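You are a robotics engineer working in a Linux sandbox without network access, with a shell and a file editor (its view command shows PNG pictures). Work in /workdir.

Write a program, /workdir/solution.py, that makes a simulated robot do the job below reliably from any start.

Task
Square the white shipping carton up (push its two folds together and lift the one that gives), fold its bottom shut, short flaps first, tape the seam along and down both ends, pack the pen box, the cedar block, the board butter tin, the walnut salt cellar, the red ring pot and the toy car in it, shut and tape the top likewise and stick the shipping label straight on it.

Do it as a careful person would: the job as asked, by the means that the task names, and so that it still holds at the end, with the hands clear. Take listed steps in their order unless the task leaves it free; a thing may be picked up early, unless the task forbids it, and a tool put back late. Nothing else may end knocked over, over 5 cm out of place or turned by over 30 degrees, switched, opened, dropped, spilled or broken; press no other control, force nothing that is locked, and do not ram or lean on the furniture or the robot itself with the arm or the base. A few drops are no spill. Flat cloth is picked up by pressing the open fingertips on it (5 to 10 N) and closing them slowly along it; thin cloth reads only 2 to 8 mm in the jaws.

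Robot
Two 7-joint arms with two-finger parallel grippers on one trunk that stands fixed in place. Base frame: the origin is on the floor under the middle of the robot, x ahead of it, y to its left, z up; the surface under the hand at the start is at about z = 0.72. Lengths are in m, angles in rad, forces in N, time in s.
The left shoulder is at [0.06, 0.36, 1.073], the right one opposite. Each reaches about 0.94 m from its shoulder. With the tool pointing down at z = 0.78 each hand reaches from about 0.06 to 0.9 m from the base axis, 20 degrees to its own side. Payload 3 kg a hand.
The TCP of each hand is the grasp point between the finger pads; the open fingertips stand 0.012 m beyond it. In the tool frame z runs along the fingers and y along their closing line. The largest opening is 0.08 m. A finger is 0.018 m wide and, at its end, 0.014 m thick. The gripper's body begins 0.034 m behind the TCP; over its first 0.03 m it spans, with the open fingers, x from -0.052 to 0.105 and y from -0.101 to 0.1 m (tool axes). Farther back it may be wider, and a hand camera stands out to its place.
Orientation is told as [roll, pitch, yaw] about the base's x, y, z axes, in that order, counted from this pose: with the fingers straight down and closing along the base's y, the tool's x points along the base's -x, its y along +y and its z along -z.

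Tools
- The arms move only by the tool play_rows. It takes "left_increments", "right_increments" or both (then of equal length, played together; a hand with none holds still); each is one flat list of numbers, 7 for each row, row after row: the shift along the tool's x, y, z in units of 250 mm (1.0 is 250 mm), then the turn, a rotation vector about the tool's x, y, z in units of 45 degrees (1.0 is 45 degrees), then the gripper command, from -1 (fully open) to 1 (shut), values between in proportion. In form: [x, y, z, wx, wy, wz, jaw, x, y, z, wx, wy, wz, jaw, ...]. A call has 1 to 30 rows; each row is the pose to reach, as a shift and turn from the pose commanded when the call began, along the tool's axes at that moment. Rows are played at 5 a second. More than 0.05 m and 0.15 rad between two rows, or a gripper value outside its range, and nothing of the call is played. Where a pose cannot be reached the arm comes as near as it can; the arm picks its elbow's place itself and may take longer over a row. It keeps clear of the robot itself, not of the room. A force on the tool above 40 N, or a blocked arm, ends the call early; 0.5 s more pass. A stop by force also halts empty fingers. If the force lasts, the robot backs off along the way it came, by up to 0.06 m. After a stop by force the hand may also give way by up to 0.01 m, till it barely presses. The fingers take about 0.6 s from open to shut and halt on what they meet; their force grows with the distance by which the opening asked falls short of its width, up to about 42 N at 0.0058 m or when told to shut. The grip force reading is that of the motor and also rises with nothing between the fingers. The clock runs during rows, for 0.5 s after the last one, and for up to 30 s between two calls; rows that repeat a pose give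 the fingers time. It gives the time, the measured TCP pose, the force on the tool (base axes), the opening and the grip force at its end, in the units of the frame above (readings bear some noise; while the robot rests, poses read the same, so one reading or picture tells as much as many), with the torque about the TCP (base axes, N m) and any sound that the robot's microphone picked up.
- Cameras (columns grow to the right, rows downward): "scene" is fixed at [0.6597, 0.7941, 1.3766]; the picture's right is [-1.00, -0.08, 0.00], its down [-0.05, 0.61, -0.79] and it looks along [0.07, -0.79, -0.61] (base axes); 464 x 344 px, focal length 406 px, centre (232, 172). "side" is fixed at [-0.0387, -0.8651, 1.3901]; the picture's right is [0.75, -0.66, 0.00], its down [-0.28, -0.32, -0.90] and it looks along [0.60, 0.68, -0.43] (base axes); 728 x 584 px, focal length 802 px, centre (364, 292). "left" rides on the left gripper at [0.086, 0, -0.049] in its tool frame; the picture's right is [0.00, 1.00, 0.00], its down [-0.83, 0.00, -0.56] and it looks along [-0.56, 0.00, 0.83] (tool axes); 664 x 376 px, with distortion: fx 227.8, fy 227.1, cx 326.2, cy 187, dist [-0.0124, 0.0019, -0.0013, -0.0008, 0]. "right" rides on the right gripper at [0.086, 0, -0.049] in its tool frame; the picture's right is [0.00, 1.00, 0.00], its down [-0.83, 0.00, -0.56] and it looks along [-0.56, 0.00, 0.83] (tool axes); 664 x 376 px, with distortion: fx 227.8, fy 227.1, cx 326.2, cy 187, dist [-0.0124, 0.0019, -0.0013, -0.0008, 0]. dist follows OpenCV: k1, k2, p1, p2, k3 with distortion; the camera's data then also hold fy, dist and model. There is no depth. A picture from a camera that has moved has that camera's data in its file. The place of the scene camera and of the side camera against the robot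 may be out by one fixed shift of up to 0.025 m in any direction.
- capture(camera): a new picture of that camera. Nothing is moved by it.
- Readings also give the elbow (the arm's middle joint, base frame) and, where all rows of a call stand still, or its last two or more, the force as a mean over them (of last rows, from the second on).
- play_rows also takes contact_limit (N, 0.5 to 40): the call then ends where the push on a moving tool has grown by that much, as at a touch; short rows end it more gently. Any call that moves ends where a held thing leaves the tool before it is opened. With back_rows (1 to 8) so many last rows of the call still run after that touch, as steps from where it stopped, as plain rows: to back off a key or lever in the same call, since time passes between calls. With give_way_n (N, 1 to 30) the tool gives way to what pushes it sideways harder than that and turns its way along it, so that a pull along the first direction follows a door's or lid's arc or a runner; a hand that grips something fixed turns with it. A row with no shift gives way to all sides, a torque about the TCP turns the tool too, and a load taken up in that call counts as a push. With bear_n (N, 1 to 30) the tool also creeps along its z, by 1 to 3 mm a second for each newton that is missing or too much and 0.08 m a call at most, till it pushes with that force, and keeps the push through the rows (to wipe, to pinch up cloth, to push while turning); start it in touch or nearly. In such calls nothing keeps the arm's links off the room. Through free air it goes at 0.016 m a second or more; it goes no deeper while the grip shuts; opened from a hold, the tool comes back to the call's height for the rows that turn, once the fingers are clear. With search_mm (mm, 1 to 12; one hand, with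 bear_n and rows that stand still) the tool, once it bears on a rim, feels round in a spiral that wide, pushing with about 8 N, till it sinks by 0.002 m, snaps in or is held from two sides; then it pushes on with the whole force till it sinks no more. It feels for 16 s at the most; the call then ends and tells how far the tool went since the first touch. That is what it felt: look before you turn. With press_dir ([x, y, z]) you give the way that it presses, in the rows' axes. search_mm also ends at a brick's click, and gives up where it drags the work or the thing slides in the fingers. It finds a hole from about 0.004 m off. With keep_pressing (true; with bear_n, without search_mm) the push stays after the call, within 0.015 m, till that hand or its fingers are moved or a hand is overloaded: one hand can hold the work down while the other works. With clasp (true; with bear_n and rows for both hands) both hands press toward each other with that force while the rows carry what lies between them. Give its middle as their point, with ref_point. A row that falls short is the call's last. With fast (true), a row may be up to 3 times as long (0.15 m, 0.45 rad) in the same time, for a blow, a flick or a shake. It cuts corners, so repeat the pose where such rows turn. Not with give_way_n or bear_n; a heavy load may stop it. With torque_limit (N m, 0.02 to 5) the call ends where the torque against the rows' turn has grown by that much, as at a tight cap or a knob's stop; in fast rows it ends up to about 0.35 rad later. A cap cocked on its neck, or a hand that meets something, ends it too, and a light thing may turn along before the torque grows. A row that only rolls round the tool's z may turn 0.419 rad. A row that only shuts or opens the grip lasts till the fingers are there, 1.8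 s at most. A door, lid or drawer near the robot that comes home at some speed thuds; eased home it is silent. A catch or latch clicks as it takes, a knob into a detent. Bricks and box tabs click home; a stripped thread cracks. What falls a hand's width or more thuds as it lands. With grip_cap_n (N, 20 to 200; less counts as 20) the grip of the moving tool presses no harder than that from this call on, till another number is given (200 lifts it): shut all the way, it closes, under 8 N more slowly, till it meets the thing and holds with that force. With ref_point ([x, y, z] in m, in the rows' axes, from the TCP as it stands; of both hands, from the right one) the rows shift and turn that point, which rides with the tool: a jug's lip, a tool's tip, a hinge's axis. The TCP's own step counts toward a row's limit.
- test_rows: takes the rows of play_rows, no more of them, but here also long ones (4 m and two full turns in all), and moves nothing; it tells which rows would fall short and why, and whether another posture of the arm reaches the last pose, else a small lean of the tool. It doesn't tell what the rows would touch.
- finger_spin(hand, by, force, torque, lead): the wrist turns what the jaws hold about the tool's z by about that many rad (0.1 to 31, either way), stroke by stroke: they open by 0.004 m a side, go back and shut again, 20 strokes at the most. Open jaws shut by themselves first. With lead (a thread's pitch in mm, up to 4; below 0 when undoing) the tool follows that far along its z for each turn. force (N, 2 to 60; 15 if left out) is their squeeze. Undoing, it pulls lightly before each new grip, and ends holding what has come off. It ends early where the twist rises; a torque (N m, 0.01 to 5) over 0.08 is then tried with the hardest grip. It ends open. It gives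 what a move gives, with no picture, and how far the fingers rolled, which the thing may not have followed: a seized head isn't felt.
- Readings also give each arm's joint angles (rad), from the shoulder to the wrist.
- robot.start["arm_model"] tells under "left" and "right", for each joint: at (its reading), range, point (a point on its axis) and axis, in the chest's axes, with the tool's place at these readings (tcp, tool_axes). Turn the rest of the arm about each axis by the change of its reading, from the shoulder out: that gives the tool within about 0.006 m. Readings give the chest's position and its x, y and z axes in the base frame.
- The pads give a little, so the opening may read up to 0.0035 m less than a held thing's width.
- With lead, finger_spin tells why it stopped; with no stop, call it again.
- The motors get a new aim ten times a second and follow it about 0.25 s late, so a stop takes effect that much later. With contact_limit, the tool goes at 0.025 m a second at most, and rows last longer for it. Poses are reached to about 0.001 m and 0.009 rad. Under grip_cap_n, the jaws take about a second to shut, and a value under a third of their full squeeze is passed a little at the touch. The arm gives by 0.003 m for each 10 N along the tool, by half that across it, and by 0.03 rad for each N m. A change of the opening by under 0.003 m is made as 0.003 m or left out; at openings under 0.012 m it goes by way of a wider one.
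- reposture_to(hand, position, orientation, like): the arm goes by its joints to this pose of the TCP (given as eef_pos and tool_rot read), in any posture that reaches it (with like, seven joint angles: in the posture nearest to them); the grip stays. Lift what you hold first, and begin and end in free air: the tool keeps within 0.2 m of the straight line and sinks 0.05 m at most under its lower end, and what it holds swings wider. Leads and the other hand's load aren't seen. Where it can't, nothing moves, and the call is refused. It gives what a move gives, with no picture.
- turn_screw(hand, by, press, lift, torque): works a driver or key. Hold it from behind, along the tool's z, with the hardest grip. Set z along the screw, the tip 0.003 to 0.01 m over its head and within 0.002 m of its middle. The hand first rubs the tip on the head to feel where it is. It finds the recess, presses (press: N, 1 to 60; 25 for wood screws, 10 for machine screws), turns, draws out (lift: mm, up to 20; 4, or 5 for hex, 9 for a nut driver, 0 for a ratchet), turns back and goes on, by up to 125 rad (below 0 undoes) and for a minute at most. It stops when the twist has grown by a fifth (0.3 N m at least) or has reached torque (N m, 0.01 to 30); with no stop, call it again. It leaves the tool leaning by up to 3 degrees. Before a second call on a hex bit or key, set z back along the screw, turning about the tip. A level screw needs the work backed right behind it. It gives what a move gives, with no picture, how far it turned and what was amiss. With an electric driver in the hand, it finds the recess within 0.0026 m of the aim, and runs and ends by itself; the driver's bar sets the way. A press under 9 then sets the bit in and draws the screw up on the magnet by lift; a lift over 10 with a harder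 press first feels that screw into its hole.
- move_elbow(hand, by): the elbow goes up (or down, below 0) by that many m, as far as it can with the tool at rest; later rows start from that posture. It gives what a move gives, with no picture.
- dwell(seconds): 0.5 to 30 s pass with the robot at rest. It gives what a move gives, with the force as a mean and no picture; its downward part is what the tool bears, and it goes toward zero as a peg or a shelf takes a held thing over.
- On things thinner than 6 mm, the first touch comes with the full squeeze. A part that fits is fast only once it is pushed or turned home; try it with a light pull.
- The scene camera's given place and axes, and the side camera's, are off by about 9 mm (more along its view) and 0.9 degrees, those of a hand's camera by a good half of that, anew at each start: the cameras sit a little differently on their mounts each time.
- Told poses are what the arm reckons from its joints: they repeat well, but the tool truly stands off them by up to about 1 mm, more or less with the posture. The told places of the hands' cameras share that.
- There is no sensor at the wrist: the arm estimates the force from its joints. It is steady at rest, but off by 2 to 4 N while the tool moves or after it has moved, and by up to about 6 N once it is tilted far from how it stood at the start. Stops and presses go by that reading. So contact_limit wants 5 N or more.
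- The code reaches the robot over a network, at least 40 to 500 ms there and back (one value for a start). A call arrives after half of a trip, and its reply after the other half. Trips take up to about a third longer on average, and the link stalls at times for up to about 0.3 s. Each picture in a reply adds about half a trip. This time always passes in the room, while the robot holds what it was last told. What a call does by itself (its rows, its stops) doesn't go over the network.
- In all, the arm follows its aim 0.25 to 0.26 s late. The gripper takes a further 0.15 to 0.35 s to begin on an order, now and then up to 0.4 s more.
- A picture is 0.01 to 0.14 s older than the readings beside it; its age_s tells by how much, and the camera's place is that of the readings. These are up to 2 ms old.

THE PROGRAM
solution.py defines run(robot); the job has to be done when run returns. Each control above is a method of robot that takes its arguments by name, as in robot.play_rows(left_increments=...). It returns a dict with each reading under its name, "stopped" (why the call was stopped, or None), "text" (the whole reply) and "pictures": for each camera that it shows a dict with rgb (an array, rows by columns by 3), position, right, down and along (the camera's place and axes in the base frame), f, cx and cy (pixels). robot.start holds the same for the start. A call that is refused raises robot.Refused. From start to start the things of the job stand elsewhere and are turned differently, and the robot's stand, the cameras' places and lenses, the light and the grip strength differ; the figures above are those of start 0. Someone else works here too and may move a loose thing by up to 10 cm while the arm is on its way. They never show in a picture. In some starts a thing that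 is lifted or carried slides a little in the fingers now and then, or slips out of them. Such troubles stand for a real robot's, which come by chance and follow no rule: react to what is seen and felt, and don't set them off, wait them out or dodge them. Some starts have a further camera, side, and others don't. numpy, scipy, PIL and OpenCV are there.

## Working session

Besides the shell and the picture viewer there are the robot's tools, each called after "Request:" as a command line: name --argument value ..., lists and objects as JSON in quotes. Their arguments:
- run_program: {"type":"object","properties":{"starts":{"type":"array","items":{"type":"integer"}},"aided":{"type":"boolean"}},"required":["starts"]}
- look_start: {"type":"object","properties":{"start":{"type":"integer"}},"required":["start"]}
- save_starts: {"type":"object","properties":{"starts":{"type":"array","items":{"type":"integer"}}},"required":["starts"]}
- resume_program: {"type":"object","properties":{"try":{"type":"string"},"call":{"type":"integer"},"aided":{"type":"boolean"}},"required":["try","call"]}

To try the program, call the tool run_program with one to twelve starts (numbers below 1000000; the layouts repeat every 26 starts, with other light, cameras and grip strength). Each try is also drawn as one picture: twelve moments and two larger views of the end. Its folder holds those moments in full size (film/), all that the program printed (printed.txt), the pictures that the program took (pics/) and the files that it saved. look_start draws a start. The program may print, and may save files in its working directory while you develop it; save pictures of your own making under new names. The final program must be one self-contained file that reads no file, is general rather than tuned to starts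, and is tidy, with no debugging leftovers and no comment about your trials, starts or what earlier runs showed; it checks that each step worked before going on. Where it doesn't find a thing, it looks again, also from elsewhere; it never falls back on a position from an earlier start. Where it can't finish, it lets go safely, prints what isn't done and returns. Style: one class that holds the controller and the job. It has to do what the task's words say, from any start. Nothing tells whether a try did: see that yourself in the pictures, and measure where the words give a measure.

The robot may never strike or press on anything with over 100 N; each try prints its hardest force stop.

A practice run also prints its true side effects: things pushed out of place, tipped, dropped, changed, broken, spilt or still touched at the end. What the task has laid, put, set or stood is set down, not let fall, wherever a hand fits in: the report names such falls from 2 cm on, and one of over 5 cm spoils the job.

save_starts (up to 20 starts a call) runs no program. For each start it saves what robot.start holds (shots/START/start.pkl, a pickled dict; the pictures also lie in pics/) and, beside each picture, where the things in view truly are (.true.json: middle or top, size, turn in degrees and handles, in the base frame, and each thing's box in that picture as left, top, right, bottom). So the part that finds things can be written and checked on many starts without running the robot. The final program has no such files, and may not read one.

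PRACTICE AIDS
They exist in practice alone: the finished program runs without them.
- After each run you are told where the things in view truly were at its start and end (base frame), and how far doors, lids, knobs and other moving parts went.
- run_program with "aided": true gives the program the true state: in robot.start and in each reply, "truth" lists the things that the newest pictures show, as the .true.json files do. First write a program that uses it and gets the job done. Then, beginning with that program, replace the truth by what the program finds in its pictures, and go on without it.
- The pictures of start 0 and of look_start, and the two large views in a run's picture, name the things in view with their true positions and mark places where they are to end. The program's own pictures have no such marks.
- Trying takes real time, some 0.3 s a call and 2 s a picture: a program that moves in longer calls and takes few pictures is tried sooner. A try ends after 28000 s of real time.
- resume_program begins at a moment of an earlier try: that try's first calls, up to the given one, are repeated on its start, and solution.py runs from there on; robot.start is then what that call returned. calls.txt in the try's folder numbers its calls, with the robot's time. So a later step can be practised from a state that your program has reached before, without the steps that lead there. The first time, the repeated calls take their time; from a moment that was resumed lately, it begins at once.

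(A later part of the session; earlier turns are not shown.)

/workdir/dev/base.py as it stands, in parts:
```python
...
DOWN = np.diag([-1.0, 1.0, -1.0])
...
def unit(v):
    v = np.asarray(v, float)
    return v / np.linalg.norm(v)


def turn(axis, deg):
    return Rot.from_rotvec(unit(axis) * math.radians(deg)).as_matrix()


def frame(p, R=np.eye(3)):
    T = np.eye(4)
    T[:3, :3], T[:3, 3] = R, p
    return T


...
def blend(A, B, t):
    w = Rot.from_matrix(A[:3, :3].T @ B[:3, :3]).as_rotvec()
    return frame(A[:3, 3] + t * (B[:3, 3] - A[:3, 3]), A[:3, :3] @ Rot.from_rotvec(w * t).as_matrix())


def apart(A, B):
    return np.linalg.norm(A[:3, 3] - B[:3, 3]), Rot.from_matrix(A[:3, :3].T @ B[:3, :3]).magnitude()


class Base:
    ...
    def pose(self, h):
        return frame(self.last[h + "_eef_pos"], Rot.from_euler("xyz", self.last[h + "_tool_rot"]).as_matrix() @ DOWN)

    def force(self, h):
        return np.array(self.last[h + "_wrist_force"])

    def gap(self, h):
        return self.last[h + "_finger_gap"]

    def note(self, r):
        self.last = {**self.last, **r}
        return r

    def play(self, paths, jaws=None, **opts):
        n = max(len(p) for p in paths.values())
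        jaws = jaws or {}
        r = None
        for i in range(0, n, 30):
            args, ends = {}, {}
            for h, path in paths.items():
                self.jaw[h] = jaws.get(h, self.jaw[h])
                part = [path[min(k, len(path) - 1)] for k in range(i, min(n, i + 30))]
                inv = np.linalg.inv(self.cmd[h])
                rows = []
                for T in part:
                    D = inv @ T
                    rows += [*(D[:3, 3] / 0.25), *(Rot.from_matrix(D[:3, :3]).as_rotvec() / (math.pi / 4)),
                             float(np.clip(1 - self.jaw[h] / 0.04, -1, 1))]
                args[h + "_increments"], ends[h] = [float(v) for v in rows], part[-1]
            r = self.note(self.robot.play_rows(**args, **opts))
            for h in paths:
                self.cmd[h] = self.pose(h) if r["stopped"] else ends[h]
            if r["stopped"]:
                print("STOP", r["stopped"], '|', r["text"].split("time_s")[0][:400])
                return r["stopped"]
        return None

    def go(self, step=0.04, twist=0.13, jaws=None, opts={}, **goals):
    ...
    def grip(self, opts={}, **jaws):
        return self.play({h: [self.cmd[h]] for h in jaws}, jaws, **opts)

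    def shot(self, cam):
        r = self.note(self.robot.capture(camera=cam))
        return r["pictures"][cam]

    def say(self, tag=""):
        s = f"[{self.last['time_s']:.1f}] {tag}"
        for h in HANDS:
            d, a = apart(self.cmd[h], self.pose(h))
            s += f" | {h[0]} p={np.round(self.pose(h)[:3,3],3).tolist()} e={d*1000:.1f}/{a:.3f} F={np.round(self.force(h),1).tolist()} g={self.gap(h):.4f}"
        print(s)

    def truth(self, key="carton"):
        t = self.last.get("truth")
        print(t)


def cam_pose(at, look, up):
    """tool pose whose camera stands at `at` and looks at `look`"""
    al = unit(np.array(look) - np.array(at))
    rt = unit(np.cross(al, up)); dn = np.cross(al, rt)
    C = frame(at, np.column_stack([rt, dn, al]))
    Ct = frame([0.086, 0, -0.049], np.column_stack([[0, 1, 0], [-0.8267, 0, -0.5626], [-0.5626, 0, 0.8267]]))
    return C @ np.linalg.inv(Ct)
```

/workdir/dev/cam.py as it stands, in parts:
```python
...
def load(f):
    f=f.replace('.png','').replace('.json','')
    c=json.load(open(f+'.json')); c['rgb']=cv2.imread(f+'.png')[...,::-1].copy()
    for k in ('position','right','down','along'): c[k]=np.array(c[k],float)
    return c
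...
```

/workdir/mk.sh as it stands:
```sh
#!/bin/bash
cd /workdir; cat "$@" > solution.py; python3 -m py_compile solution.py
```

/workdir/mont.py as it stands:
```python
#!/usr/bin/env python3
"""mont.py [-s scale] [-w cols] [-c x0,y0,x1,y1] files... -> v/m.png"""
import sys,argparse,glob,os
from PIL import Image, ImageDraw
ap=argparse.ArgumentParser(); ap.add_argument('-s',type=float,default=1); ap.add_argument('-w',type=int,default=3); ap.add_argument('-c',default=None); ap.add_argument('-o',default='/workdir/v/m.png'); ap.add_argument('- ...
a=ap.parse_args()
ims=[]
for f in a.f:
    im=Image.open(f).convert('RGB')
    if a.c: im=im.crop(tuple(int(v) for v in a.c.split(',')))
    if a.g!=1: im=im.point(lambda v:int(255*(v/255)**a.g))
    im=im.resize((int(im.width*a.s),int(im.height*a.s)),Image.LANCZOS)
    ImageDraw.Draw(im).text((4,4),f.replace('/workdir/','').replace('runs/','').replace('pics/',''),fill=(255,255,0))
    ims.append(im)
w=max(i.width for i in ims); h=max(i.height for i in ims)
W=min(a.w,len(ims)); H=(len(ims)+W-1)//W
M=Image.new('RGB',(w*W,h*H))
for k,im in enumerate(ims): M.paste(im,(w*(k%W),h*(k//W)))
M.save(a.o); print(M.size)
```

View /workdir/v/a.png

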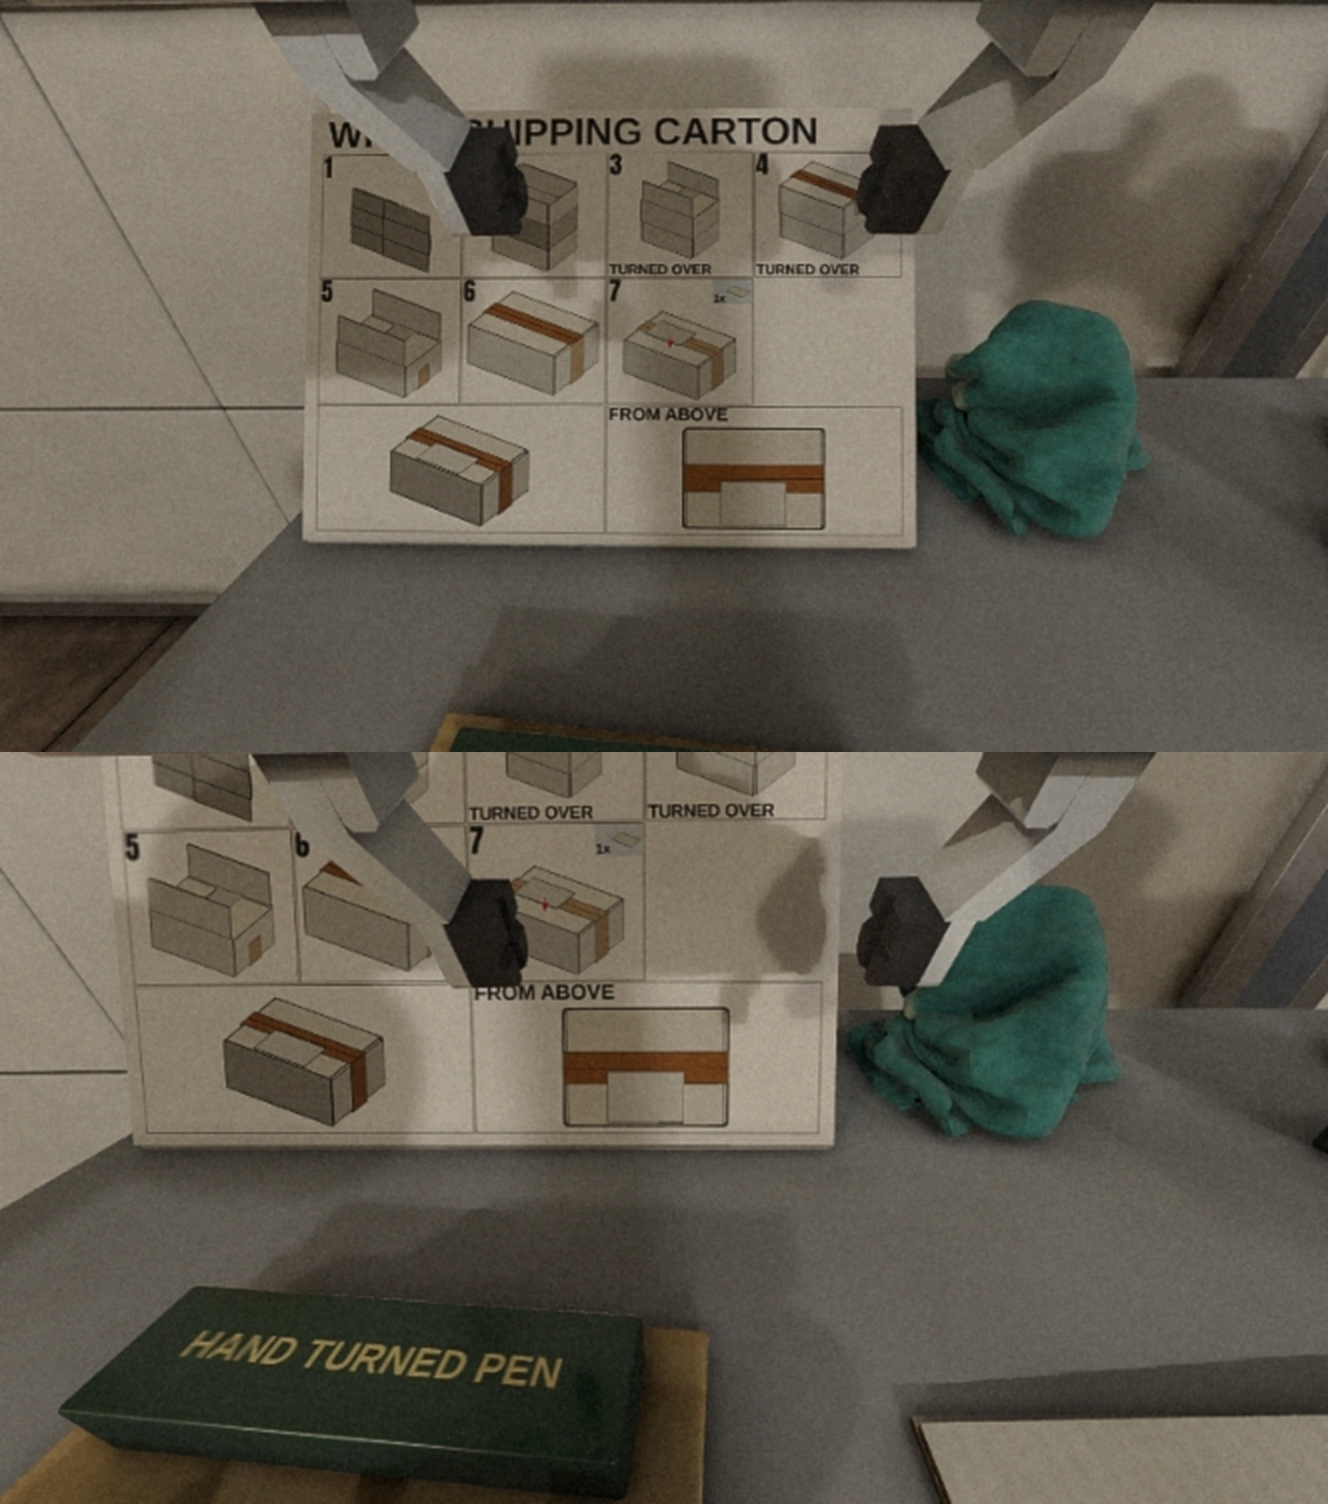

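```bash
cd /workdir; python3 - <<'E'
import re
s=open('dev/base.py').read()
s=s.replace('''            for h in paths:
                self.cmd[h] = self.pose(h) if r["stopped"] else ends[h]
            if r["stopped"]:
                print("STOP", r["stopped"], '|', r["text"].split("time_s")[0][:400])
                return r["stopped"]
''','''            head = r["text"].split("time_s")[0].strip()
            tail = [l for l in r["text"].split("\\n") if l and not l.startswith(("left", "right", "chest", "time_s"))]
            if tail: print("TEXT", tail)
            for h in paths:
                self.cmd[h] = self.pose(h) if r["stopped"] or apart(ends[h], self.pose(h))[0] > 0.008 + 0.0003 * np.linalg.norm(self.force(h)) else ends[h]
            if r["stopped"]:
                print("STOP", r["stopped"])
                return r["stopped"]
''')
s=s.replace('''    def truth(self, key="carton"):
        t = self.last.get("truth")
        print(t)
''','''    def things(self):
        return {t["name"].replace("white shipping carton", "C"): t for t in self.last.get("truth", [])}

    def truth(self, *keys):
        out = []
        for n, t in self.things().items():
            if n == "C inside":
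                out.append(f"in {t['top']}")
            elif "now" in t:
                out.append(f"{''.join(w[0] for w in n.split()[1:]) if 'flap' in n else n[2:4]+'W'}={t['now']:.0f}")
            elif n == "C" or any(k in n for k in keys):
                out.append(f"{n} {t['centre']} yaw {t.get('yaw')} tilt {t.get('tilt')}")
        print("   T:", "; ".join(sorted(out)))
''')
open('dev/base.py','w').write(s)
E
cat > dev/e1.py <<'E'
def run(robot):
    b = Base(robot)
    b.go(right=frame([0.73,-0.472,0.86],DOWN), left=frame([0.55,0.2,1.0],DOWN))
    b.go(right=frame([0.73,-0.472,0.748],DOWN), step=0.02); b.say(); b.shot('right'); print(b.things().get('red tape gun'))
    b.grip(right=0); b.say('grip'); print(b.last['right_grip_force'])
    b.go(right=frame([0.73,-0.472,0.90],DOWN), step=0.02); b.say('lift'); print(b.last['right_wrist_torque']); b.shot('right'); print(b.things().get('red tape gun'))
    G=frame([0.62,-0.25,0.95],turn(Z,90)@DOWN)
    b.go(right=G); b.say()
    head=np.array([0.62+0.032,-0.25+0.176,0.95])
    b.go(left=cam_pose(head+[-0.015,0.02,0.13],head+[-0.01,0,0],-Y)); b.say(); b.shot('left')
    b.go(left=cam_pose(head+[-0.015,0.08,0.10],head+[-0.01,0,0],Y)); b.say(); b.shot('left')
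    b.shot('side'); b.shot('scene');  print(b.things().get('red tape gun'))
E
./mk.sh dev/base.py dev/e1.py
cat > dev/kin.py <<'E'
import pickle, numpy as np, math
from scipy.spatial.transform import Rotation as Rot
from base import *
S=pickle.load(open('/workdir/shots/9/start.pkl','rb'))
AM=S['arm_model']; CH=np.array([0,0,1.073])
def rod(a,t):
    K=np.array([[0,-a[2],a[1]],[a[2],0,-a[0]],[-a[1],a[0],0]])
    return np.eye(3)+math.sin(t)*K+(1-math.cos(t))*K@K
class Arm:
    def __init__(s,h):
        m=AM[h]; s.h=h
        s.at=np.array(m['at']); s.lo,s.hi=np.array(m['range']).T
        s.pt=np.array(m['point'])+CH; s.ax=np.array([unit(a) for a in m['axis']])
        s.T0=frame(np.array(m['tcp'])+CH,Rot.from_matrix(np.array(m['tool_axes']).T).as_matrix())
    def fk(s,q,full=False):
        R=np.eye(3); p=np.zeros(3); P=[];A=[]
        for i in range(7):
            P.append(R@s.pt[i]+p); A.append(R@s.ax[i])
            Ri=rod(s.ax[i],q[i]-s.at[i]); p=p+R@(s.pt[i]-Ri@s.pt[i]); R=R@Ri
        T=frame(p,R)@s.T0
        return (T,np.array(P),np.array(A)) if full else T
    def ik(s,T,q=None,it=150,margin=0.03):
        q=np.array(s.at if q is None else q,float)
        for k in range(it):
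            F,P,A=s.fk(q,True)
            e=np.r_[T[:3,3]-F[:3,3],0.3*Rot.from_matrix(T[:3,:3]@F[:3,:3].T).as_rotvec()]
            if np.linalg.norm(e)<3e-4 and k>8: break
            J=np.vstack([np.cross(A,F[:3,3]-P).T,0.3*A.T])
            Ji=J.T@np.linalg.inv(J@J.T+1e-3*np.eye(6)*min(1,np.linalg.norm(e)*10+0.01))
            mid=(s.lo+s.hi)/2; u=(q-mid)/((s.hi-s.lo)/2)
            d=Ji@e+(np.eye(7)-Ji@J)@(-0.15*u**5)*(k<it*0.6)
            d*=min(1,0.25/np.abs(d).max())
            q=np.clip(q+d,s.lo+margin,s.hi-margin)
        F=s.fk(q); return q,apart(F,T)
    def best(s,T,n=12,seed=0):
        r=np.random.default_rng(seed); out=[]
        for k in range(n):
            q,(d,a)=s.ik(T,s.at if k==0 else np.clip(s.at+r.normal(0,0.9,7),s.lo,s.hi))
            if d<0.002 and a<0.02: out.append((min((q-s.lo).min(),(s.hi-q).min()),q))
        return sorted(out,key=lambda x:np.linalg.norm(x[1]-s.at))
    def track(s,Ts,q=None):
        q=np.array(s.at if q is None else q); A=s.fk(q); res=[]
        for T in Ts:
            d,a=apart(A,T); n=max(1,math.ceil(max(d/0.05,a/0.2))); worst=0
            for i in range(n):
                q,(d,a)=s.ik(blend(A,T,(i+1)/n),q,it=40); worst=max(worst,d+0.1*a)
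            res.append((q.copy(),worst)); A=T
        return res
L,R_=Arm('left'),Arm('right'); ARM={'left':L,'right':R_}
if __name__=='__main__':
    print(R_.fk([-0.147, 0.74, -0.12, 1.344, 0.035, 1.255, -0.262]).round(3))
    head=np.array([0.62+0.032,-0.25+0.176,0.95])
    for T in [cam_pose(head+[-0.015,0.02,0.13],head+[-0.01,0,0],-Y),cam_pose(head+[-0.015,0.08,0.10],head+[-0.01,0,0],Y),cam_pose(head+[-0.015,0.08,0.10],head+[-0.01,0,0],-Y)]:
        print(T.round(2), L.track([T]))
E
cd dev; python3 kin.py
```

```text
[[-0.98  -0.004 -0.198  0.735]
 [-0.004  1.     0.    -0.529]
 [ 0.198  0.001 -0.98   0.916]
 [ 0.     0.     0.     1.   ]]
[[-0.03 -1.    0.03  0.64]
 [-0.73  0.   -0.68 -0.02]
 [ 0.68 -0.04 -0.73  0.99]
 [ 0.    0.    0.    1.  ]] [(array([0.34701223, 0.42384108, 0.162691  , 1.84033699, 0.96459653,
       0.71095068, 1.33390464]), np.float64(1.8224851770542705e-06))]
[[ 0.    1.    0.05  0.64]
 [ 1.    0.   -0.08 -0.08]
 [-0.08  0.05 -1.    1.01]
 [ 0.    0.    0.    1.  ]] [(array([ 0.38347181,  0.60090372,  0.34527224,  1.42829328, -0.18693115,
        1.05997283, -0.82415632]), np.float64(3.666044290091392e-07))]
[[-0.05 -1.    0.01  0.64]
 [-0.29  0.   -0.96 -0.02]
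 [ 0.95 -0.05 -0.29  0.95]
 [ 0.    0.    0.    1.  ]] [(array([0.12480557, 0.55754594, 0.28026014, 1.86018103, 1.54308752,
       0.98860084, 0.72757763]), np.float64(3.217476883145061e-07))]
```

```bash
cd /workdir; cat > dev/e1.py <<'E'
def run(robot):
    b = Base(robot)
    b.go(right=frame([0.73,-0.472,0.86],DOWN), left=frame([0.55,0.2,1.05],DOWN))
    b.go(right=frame([0.73,-0.472,0.748],DOWN), step=0.02); b.say(); b.shot('right'); print(b.things().get('red tape gun'))
    b.grip(right=0); b.say('grip'); print(b.last['right_grip_force'])
    b.go(right=frame([0.73,-0.472,0.90],DOWN), step=0.02); b.say('lift'); print(b.last['right_wrist_torque']); b.shot('right'); print(b.things().get('red tape gun'))
    G=frame([0.62,-0.25,0.90],turn(Z,90)@DOWN)
    b.go(right=G); b.say()
    head=np.array([0.62+0.032,-0.25+0.176,0.90])
    b.go(left=frame(head+[-0.015,0.086-0.03,0.085],turn(Z,90)@DOWN)); b.say(); b.shot('left')
    b.go(left=frame(head+[-0.015,0.086-0.035,0.065],turn(Z,90)@turn(Y,15)@DOWN)); b.say(); b.shot('left')
    b.go(left=frame(head+[-0.015,0.15,0.15],turn(Z,90)@DOWN));
    b.go(left=frame(head+[-0.015,0.15,0.10],DOWN));
    b.go(left=frame(head+[-0.015,0.07,0.0],turn(Z,-90)@turn(Y,-15)@DOWN)); b.say(); b.shot('left')
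    b.go(left=frame(head+[-0.05,0.07,0.0],turn(Z,-60)@turn(Y,-15)@DOWN)); b.say(); b.shot('left')
    b.shot('side'); b.shot('scene');  print(b.things().get('red tape gun'))
E
./mk.sh dev/base.py dev/e1.py
```

```text
(no output)
```

Request:
run_program --starts '[9]' --aided true

```text
start 9: the program ran to its end; ended at 27 s after 19 calls; force stops 0; side effects: wj gun is still touched; picture: runs/005_start9/film.png
truly, at the start (base frame, m): white shipping carton middle [0.74, -0.035, 0.722], turned -90.0 degrees; pen box middle [0.887, 0.225, 0.747], turned -89.0 degrees; white shipping carton inside top [0.695, -0.035, 0.808], turned -90.0 degrees; cedar block middle [0.72, 0.181, 0.746], turned -93.0 degrees; board butter tin middle [0.805, 0.273, 0.748], turned -90.0 degrees; walnut salt cellar middle [0.805, 0.179, 0.753], turned -90.0 degrees; red ring pot middle [0.72, 0.275, 0.752], turned -90.0 degrees; toy car middle [0.645, 0.225, 0.752], turned -86.0 degrees; shipping label middle [0.924, -0.32, 0.795], turned -90.0 degrees; white shipping carton back bottom flap middle [0.646, -0.205, 0.732], turned to 0.0 degrees (shut 90.0, open 0.0); white shipping carton right bottom flap middle [0.65, -0.24, 0.725], turned to -0.0 degrees (shut 90.0, open 0.0); white shipping carton back wall middle [0.74, -0.205, 0.732], turned to 178.0 degrees (shut 90.0, open 0.0); white shipping carton right wall middle [0.74, -0.24, 0.725], turned to 2.0 degrees (shut 90.0, open 0.0); white shipping carton front bottom flap middle [0.646, -0.035, 0.722], turned to 0.0 degrees (shut 90.0, open 0.0); order board middle [0.765, 0.225, 0.727], turned -90.0 degrees; white shipping carton left bottom flap middle [0.65, 0.0, 0.729], turned to 0.0 degrees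 (shut 90.0, open 0.0)
truly, at the end (base frame, m): white shipping carton middle [0.74, -0.035, 0.722], turned -90.0 degrees; pen box middle [0.887, 0.225, 0.747], turned -89.0 degrees; white shipping carton inside top [0.695, -0.035, 0.808], turned -90.0 degrees; cedar block middle [0.72, 0.181, 0.746], turned -93.0 degrees; board butter tin middle [0.805, 0.273, 0.748], turned -90.0 degrees; walnut salt cellar middle [0.805, 0.179, 0.753], turned -90.0 degrees; red ring pot middle [0.72, 0.275, 0.752], turned -90.0 degrees; toy car middle [0.645, 0.225, 0.752], turned -86.0 degrees; shipping label middle [0.924, -0.32, 0.795], turned -90.0 degrees; red tape gun middle [0.603, -0.211, 0.887], turned 90.0 degrees; white shipping carton back bottom flap middle [0.646, -0.205, 0.732], turned to 0.0 degrees (shut 90.0, open 0.0); white shipping carton left bottom flap middle [0.65, 0.0, 0.729], turned to 0.0 degrees (shut 90.0, open 0.0); white shipping carton right bottom flap middle [0.65, -0.24, 0.725], turned to -0.0 degrees (shut 90.0, open 0.0); white shipping carton front bottom flap middle [0.646, -0.035, 0.722], turned to 0.0 degrees (shut 90.0, open 0.0); white shipping carton back wall middle [0.74, -0.205, 0.732], turned to 178.0 degrees (shut 90.0, open 0.0); white shipping carton right wall middle [0.74, -0.24, 0.725], turned to 2.0 degrees (shut 90.0, open 0.0)
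truly, parts that move: white shipping carton back bottom flap turns from 90 (shut) to 0 (open) degrees: 0 at the start, 0 to 0 on the way, 0 at the end; white shipping carton right bottom flap turns from 90 (shut) to 0 (open) degrees: -0 at the start, -0 to -0 on the way, -0 at the end; white shipping carton back wall turns from 90 (shut) to 0 (open) degrees: 178 at the start, 178 to 178 on the way, 178 at the end; white shipping carton right wall turns from 90 (shut) to 0 (open) degrees: 2 at the start, 2 to 2 on the way, 2 at the end; white shipping carton front bottom flap turns from 90 (shut) to 0 (open) degrees: 0 at the start, 0 to 0 on the way, 0 at the end; white shipping carton left bottom flap turns from 90 (shut) to 0 (open) degrees: 0 at the start, 0 to 0 on the way, 0 at the end; white shipping carton right top flap turns from 90 (shut) to 0 (open) degrees: -0 at the start, -0 to -0 on the way, -0 at the end; white shipping carton back top flap turns from 90 (shut) to 0 (open) degrees: 0 at the start, 0 to 0 on the way, 0 at the end
[4.4]  | l p=[0.55, 0.2, 1.05] e=0.3/0.000 F=[-0.8, 0.2, 0.6] g=0.0800 | r p=[0.73, -0.472, 0.749] e=0.9/0.000 F=[1.4, -0.2, -0.9] g=0.0800
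{'name': 'red tape gun', 'centre': [0.77, -0.45, 0.749], 'size': [0.307, 0.125, 0.058], 'yaw': 0.0, 'tilt': 0, 'foot_top_z': [0.72, 0.778], 'handles': [[0.676, -0.467, 0.749]]}
[5.8] grip | l p=[0.55, 0.2, 1.05] e=0.4/0.000 F=[-0.8, 0.1, 0.6] g=0.0800 | r p=[0.73, -0.472, 0.748] e=0.4/0.002 F=[0.7, 1.0, 0.0] g=0.0220
22.2
[8.0] lift | l p=[0.55, 0.2, 1.05] e=0.6/0.000 F=[-0.8, -0.2, 0.0] g=0.0800 | r p=[0.73, -0.472, 0.9] e=0.6/0.009 F=[-0.3, 0.8, -4.8] g=0.0220
[-0.57, 0.19, 0.16]
{'name': 'red tape gun', 'centre': [0.768, -0.455, 0.887], 'size': [0.307, 0.125, 0.058], 'yaw': 0.0, 'tilt': 19, 'foot_top_z': [0.81, 0.964], 'handles': [[0.68, -0.472, 0.917]]}
[11.2]  | l p=[0.55, 0.2, 1.05] e=0.6/0.000 F=[-1.2, -0.5, 1.2] g=0.0800 | r p=[0.62, -0.25, 0.9] e=0.5/0.011 F=[-1.1, 0.2, -5.4] g=0.0220
[15.2]  | l p=[0.638, -0.017, 0.985] e=1.2/0.003 F=[-0.9, -1.5, 3.1] g=0.0800 | r p=[0.62, -0.25, 0.9] e=0.5/0.002 F=[-1.0, 0.2, -4.9] g=0.0220
[17.1]  | l p=[0.638, -0.023, 0.965] e=0.6/0.006 F=[0.2, -2.5, 0.5] g=0.0800 | r p=[0.62, -0.25, 0.9] e=0.2/0.002 F=[-0.7, 0.8, -4.7] g=0.0220
[25.0]  | l p=[0.637, -0.005, 0.9] e=0.9/0.005 F=[1.0, -2.7, 1.9] g=0.0800 | r p=[0.62, -0.25, 0.9] e=0.2/0.002 F=[-1.4, -1.0, -5.1] g=0.0220
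[26.6]  | l p=[0.602, -0.005, 0.899] e=0.9/0.004 F=[-1.0, -0.9, 0.9] g=0.0800 | r p=[0.62, -0.25, 0.9] e=0.2/0.002 F=[-1.9, -0.4, -5.2] g=0.0220
{'name': 'red tape gun', 'centre': [0.603, -0.212, 0.887], 'size': [0.307, 0.125, 0.058], 'yaw': 90.0, 'tilt': 18, 'foot_top_z': [0.812, 0.963], 'handles': [[0.62, -0.3, 0.917]]}
```

```bash
cd /workdir/runs/005_start9/pics; ls *.png | tr '\n' ' '; ../../../mont.py -s 1.5 -w 2 -g 0.7 $(ls 0*_left.png | tail -n +2) $(ls 0*_right.png | tail -n +2)
```

```text
000_left.png 000_right.png 000_scene.png 000_side.png 003_right.png 007_right.png 011_left.png 014_left.png 019_left.png 021_left.png 022_side.png 023_scene.png (1992, 1692)
```

View /workdir/v/m.png

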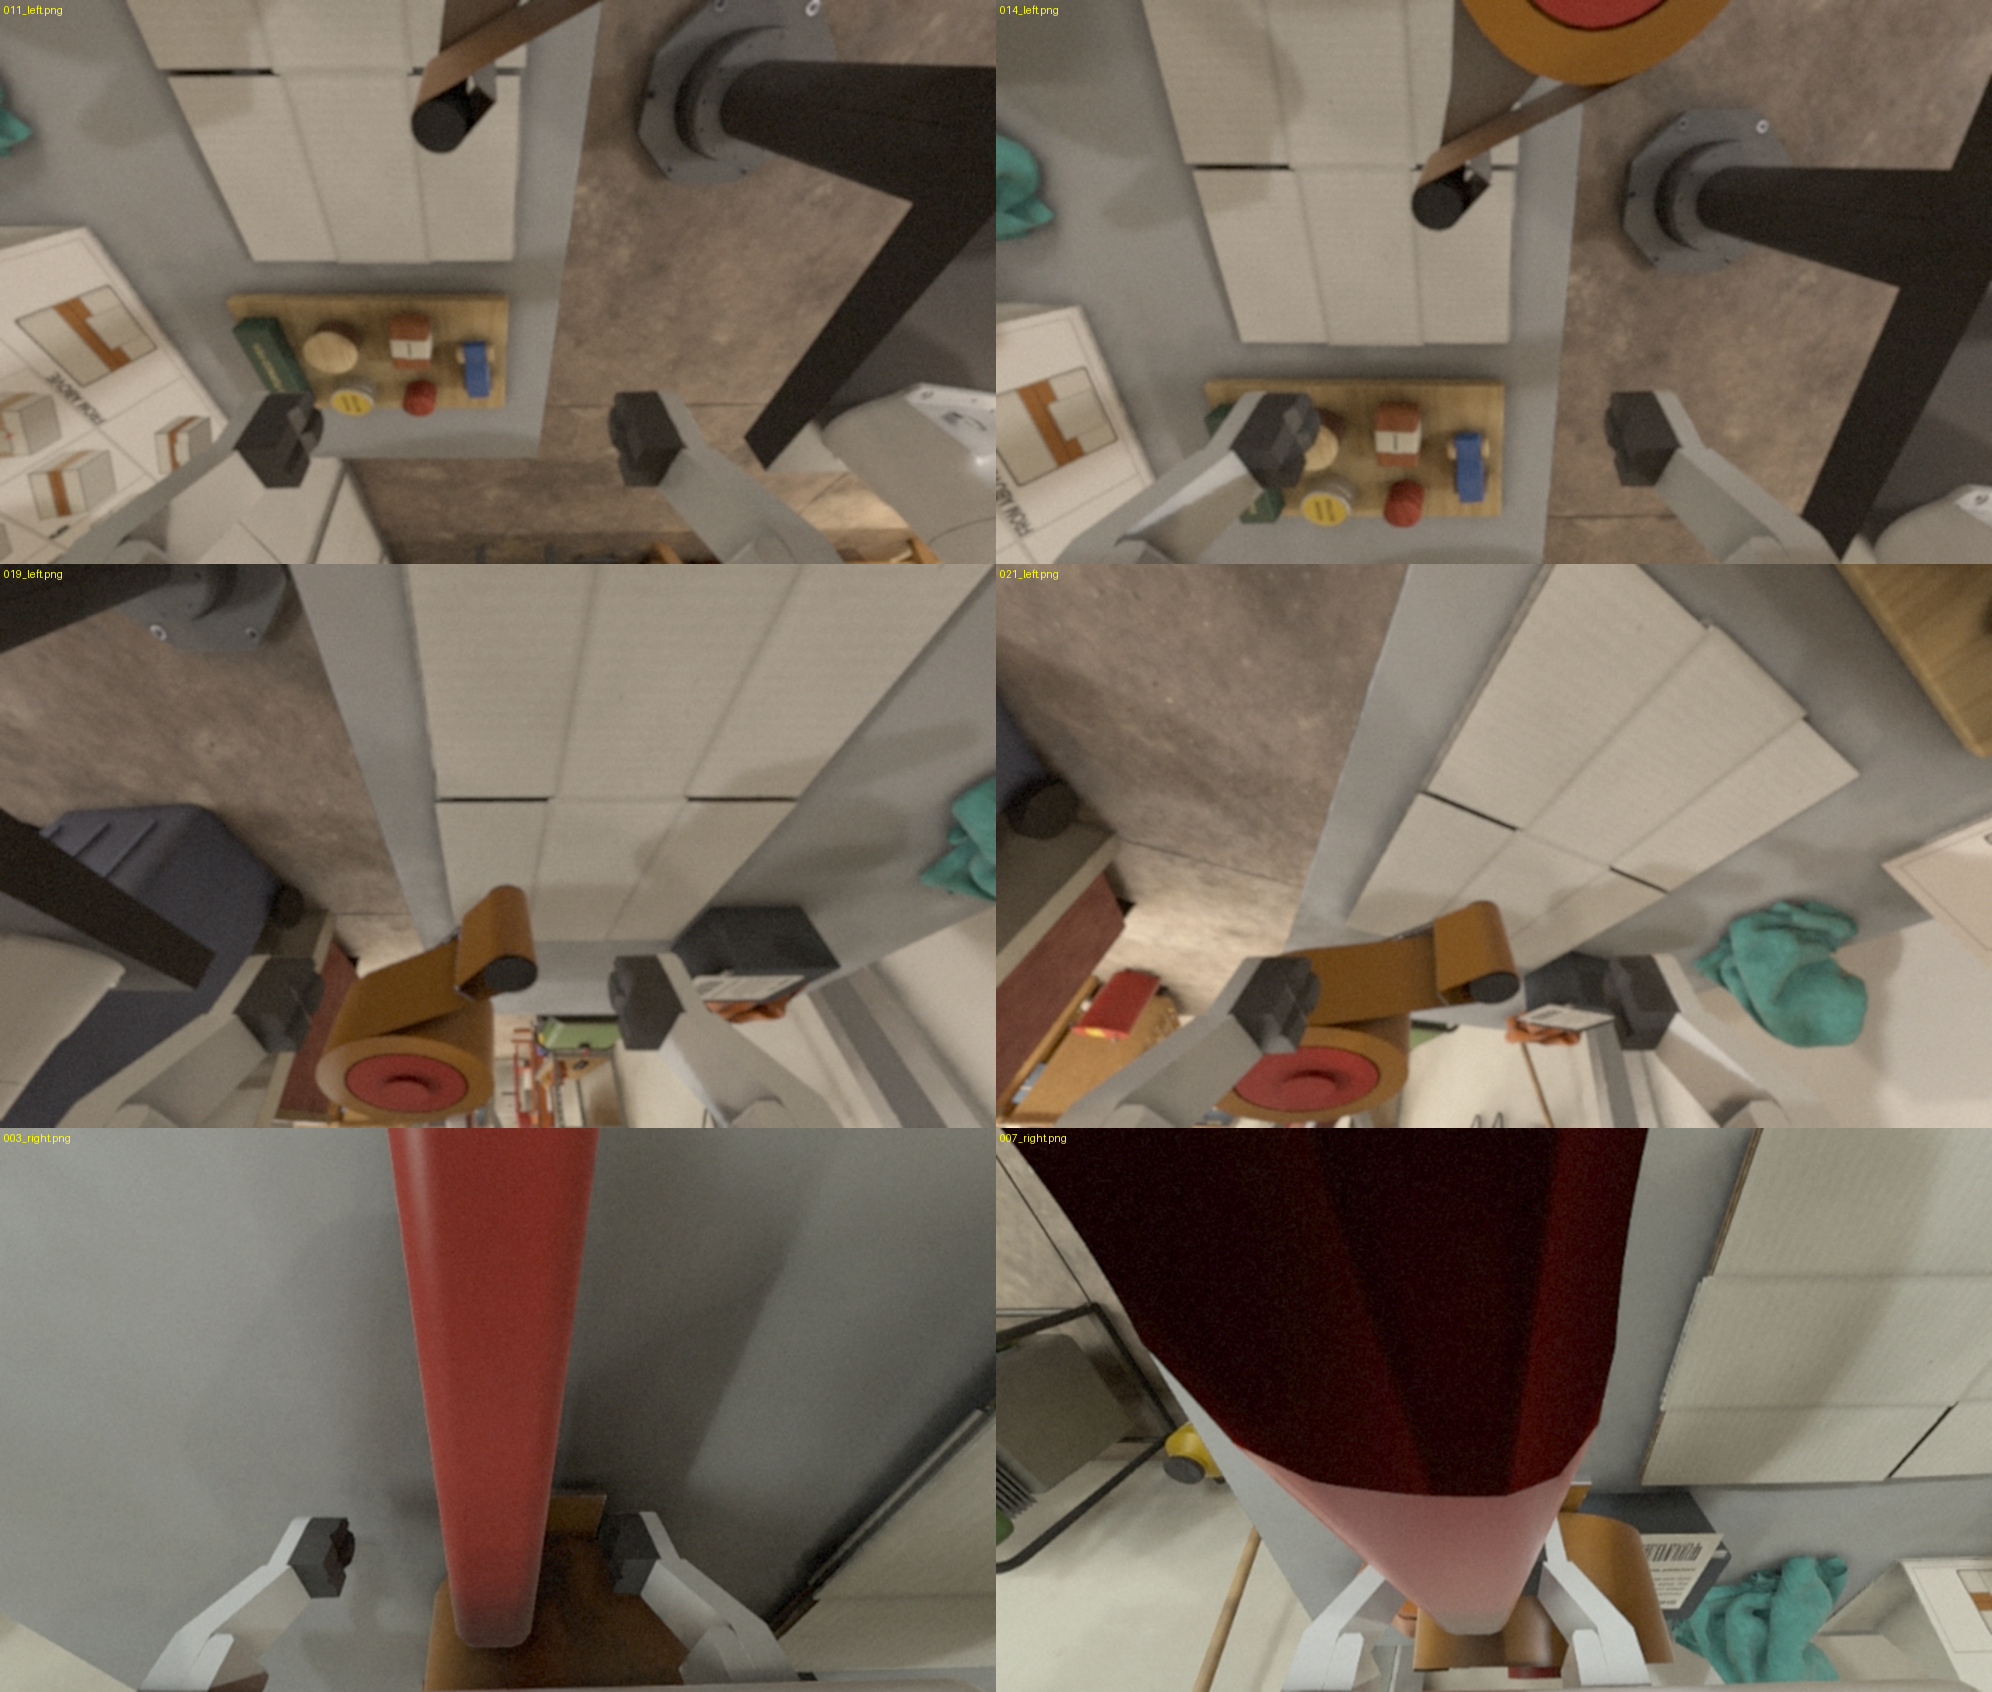

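```bash
cd /workdir; cat > dev/e1.py <<'E'
def run(robot):
    b = Base(robot)
    b.go(right=frame([0.737,-0.467,0.86],DOWN))
    b.go(right=frame([0.737,-0.467,0.748],DOWN), step=0.02); b.say()
    b.grip(right=0); b.say('grip'); print(b.last['right_grip_force'])
    for i in range(2):
        b.note(robot.dwell(seconds=1)); print(b.last['right_grip_force'], b.gap('right'))
    b.grip(right=0, opts=dict(grip_cap_n=200)); b.say('grip'); print(b.last['right_grip_force'])
    b.go(right=frame([0.737,-0.467,0.80],DOWN), step=0.01); b.say('lift'); print(b.last['right_wrist_torque'],b.last['right_grip_force']); b.shot('side'); print(b.things().get('red tape gun'))
    b.note(robot.dwell(seconds=5));b.shot('side'); print(b.things().get('red tape gun'))
    b.go(right=frame([0.737,-0.467,0.748],DOWN), step=0.01); b.grip(right=0.08)
    b.go(right=frame([0.737,-0.467,0.86],DOWN))
E
./mk.sh dev/base.py dev/e1.py
```

```text
(no output)
```

Request:
run_program --starts '[9]' --aided true

```text
start 9: the program ran to its end; ended at 23 s after 13 calls; force stops 0; side effects: none; picture: runs/006_start9/film.png
truly, at the start (base frame, m): white shipping carton middle [0.74, -0.035, 0.722], turned -90.0 degrees; pen box middle [0.887, 0.225, 0.747], turned -89.0 degrees; white shipping carton inside top [0.695, -0.035, 0.808], turned -90.0 degrees; cedar block middle [0.72, 0.181, 0.746], turned -93.0 degrees; board butter tin middle [0.805, 0.273, 0.748], turned -90.0 degrees; walnut salt cellar middle [0.805, 0.179, 0.753], turned -90.0 degrees; red ring pot middle [0.72, 0.275, 0.752], turned -90.0 degrees; toy car middle [0.645, 0.225, 0.752], turned -86.0 degrees; shipping label middle [0.924, -0.32, 0.795], turned -90.0 degrees; white shipping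 carton back bottom flap middle [0.646, -0.205, 0.732], turned to 0.0 degrees (shut 90.0, open 0.0); white shipping carton right bottom flap middle [0.65, -0.24, 0.725], turned to -0.0 degrees (shut 90.0, open 0.0); white shipping carton back wall middle [0.74, -0.205, 0.732], turned to 178.0 degrees (shut 90.0, open 0.0); white shipping carton right wall middle [0.74, -0.24, 0.725], turned to 2.0 degrees (shut 90.0, open 0.0); white shipping carton front bottom flap middle [0.646, -0.035, 0.722], turned to 0.0 degrees (shut 90.0, open 0.0); order board middle [0.765, 0.225, 0.727], turned -90.0 degrees; white shipping carton left bottom flap middle [0.65, 0.0, 0.729], turned to 0.0 degrees (shut 90.0, open 0.0)
truly, at the end (base frame, m): white shipping carton middle [0.74, -0.035, 0.722], turned -90.0 degrees; pen box middle [0.887, 0.225, 0.747], turned -89.0 degrees; white shipping carton inside top [0.695, -0.035, 0.808], turned -90.0 degrees; cedar block middle [0.72, 0.181, 0.746], turned -93.0 degrees; board butter tin middle [0.805, 0.273, 0.748], turned -90.0 degrees; walnut salt cellar middle [0.805, 0.179, 0.753], turned -90.0 degrees; red ring pot middle [0.72, 0.275, 0.752], turned -90.0 degrees; toy car middle [0.645, 0.225, 0.752], turned -86.0 degrees; shipping label middle [0.924, -0.32, 0.795], turned -90.0 degrees; red tape gun middle [0.77, -0.45, 0.749], turned 0.0 degrees; white shipping carton right wall middle [0.74, -0.24, 0.725], turned to 2.0 degrees (shut 90.0, open 0.0); white shipping carton right bottom flap middle [0.65, -0.24, 0.725], turned to -0.0 degrees (shut 90.0, open 0.0); white shipping carton right top flap middle [0.83, -0.24, 0.725], turned to -0.0 degrees (shut 90.0, open 0.0); label feeder middle [0.95, -0.32, 0.757],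 turned -90.0 degrees; white shipping carton back wall middle [0.74, -0.205, 0.732], turned to 178.0 degrees (shut 90.0, open 0.0); white shipping carton back bottom flap middle [0.646, -0.205, 0.732], turned to 0.0 degrees (shut 90.0, open 0.0)
truly, parts that move: white shipping carton back bottom flap turns from 90 (shut) to 0 (open) degrees: 0 at the start, 0 to 0 on the way, 0 at the end; white shipping carton right bottom flap turns from 90 (shut) to 0 (open) degrees: -0 at the start, -0 to -0 on the way, -0 at the end; white shipping carton back wall turns from 90 (shut) to 0 (open) degrees: 178 at the start, 178 to 178 on the way, 178 at the end; white shipping carton right wall turns from 90 (shut) to 0 (open) degrees: 2 at the start, 2 to 2 on the way, 2 at the end; white shipping carton front bottom flap turns from 90 (shut) to 0 (open) degrees: 0 at the start, 0 to 0 on the way, 0 at the end; white shipping carton left bottom flap turns from 90 (shut) to 0 (open) degrees: 0 at the start, 0 to 0 on the way, 0 at the end; white shipping carton right top flap turns from 90 (shut) to 0 (open) degrees: -0 at the start, -0 to -0 on the way, -0 at the end
[5.2]  | l p=[0.501, 0.256, 1.003] e=0.1/0.000 F=[0.6, -0.8, -0.1] g=0.0800 | r p=[0.737, -0.466, 0.749] e=1.2/0.000 F=[-0.6, 0.9, -1.2] g=0.0800
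[6.8] grip | l p=[0.5, 0.256, 1.003] e=0.0/0.000 F=[0.4, -0.8, -0.1] g=0.0800 | r p=[0.737, -0.466, 0.749] e=1.2/0.000 F=[-0.4, 1.1, -1.1] g=0.0220
21.6
22.3 0.022
22.1 0.022
[10.7] grip | l p=[0.5, 0.256, 1.003] e=0.0/0.000 F=[0.4, -0.8, 0.0] g=0.0800 | r p=[0.737, -0.466, 0.749] e=1.1/0.002 F=[-1.1, 0.9, 0.1] g=0.0220
21.9
[12.4] lift | l p=[0.501, 0.256, 1.003] e=0.2/0.000 F=[0.5, -0.8, -0.1] g=0.0800 | r p=[0.737, -0.467, 0.8] e=0.3/0.003 F=[-1.6, 0.2, -6.3] g=0.0220
[-0.18, 0.07, 0.1] 22.2
{'name': 'red tape gun', 'centre': [0.769, -0.45, 0.8], 'size': [0.307, 0.125, 0.058], 'yaw': 0.0, 'tilt': 0, 'foot_top_z': [0.77, 0.83], 'handles': [[0.675, -0.467, 0.801]]}
{'name': 'red tape gun', 'centre': [0.77, -0.449, 0.801], 'size': [0.307, 0.125, 0.058], 'yaw': 0.0, 'tilt': 0, 'foot_top_z': [0.771, 0.83], 'handles': [[0.676, -0.467, 0.801]]}
```

```bash
cd /workdir; cat > dev/e1.py <<'E'
def run(robot):
    b = Base(robot)
    RL=turn(Z,-90)@DOWN; RR=turn(Z,90)@DOWN
    b.go(left=frame([0.74,0.105,0.85],RL), right=frame([0.74,-0.345,0.85],RR), jaws=dict(left=0.05,right=0.05))
    b.go(left=frame([0.74,0.105,0.745],RL), right=frame([0.74,-0.345,0.745],RR), step=0.02); b.say()
    b.go(left=frame([0.74,0.105,0.7345],RL), right=frame([0.74,-0.345,0.7345],RR), step=0.005); b.say()
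    b.go(left=frame([0.74,0.094,0.7345],RL), step=0.003); b.say()
    b.go(right=frame([0.74,-0.325,0.7345],RR), step=0.003, opts=dict(contact_limit=6)); b.say(); b.shot('side'); b.truth()
    y0=b.pose('right')[1,3]
    for a in [10,20,35,50,60]:
        pts=[]
        a0={10:2,20:10,35:20,50:35,60:50}[a]
        for t in np.linspace(a0,a,8)[1:]:
            t=math.radians(t)
            pts.append(frame([0.74,y0+0.17*(1-math.cos(t))+0.001,0.7345+0.17*(math.sin(t)-0.035)-0.003],RR))
        b.play(dict(right=pts)); b.say(str(a)); b.shot('side'); b.truth()
    b.go(right=frame([0.74,-0.40,0.95],RR)); b.shot('side'); b.truth()
    b.note(robot.dwell(seconds=5));b.shot('side'); b.truth()
E
./mk.sh dev/base.py dev/e1.py
```

```text
(no output)
```

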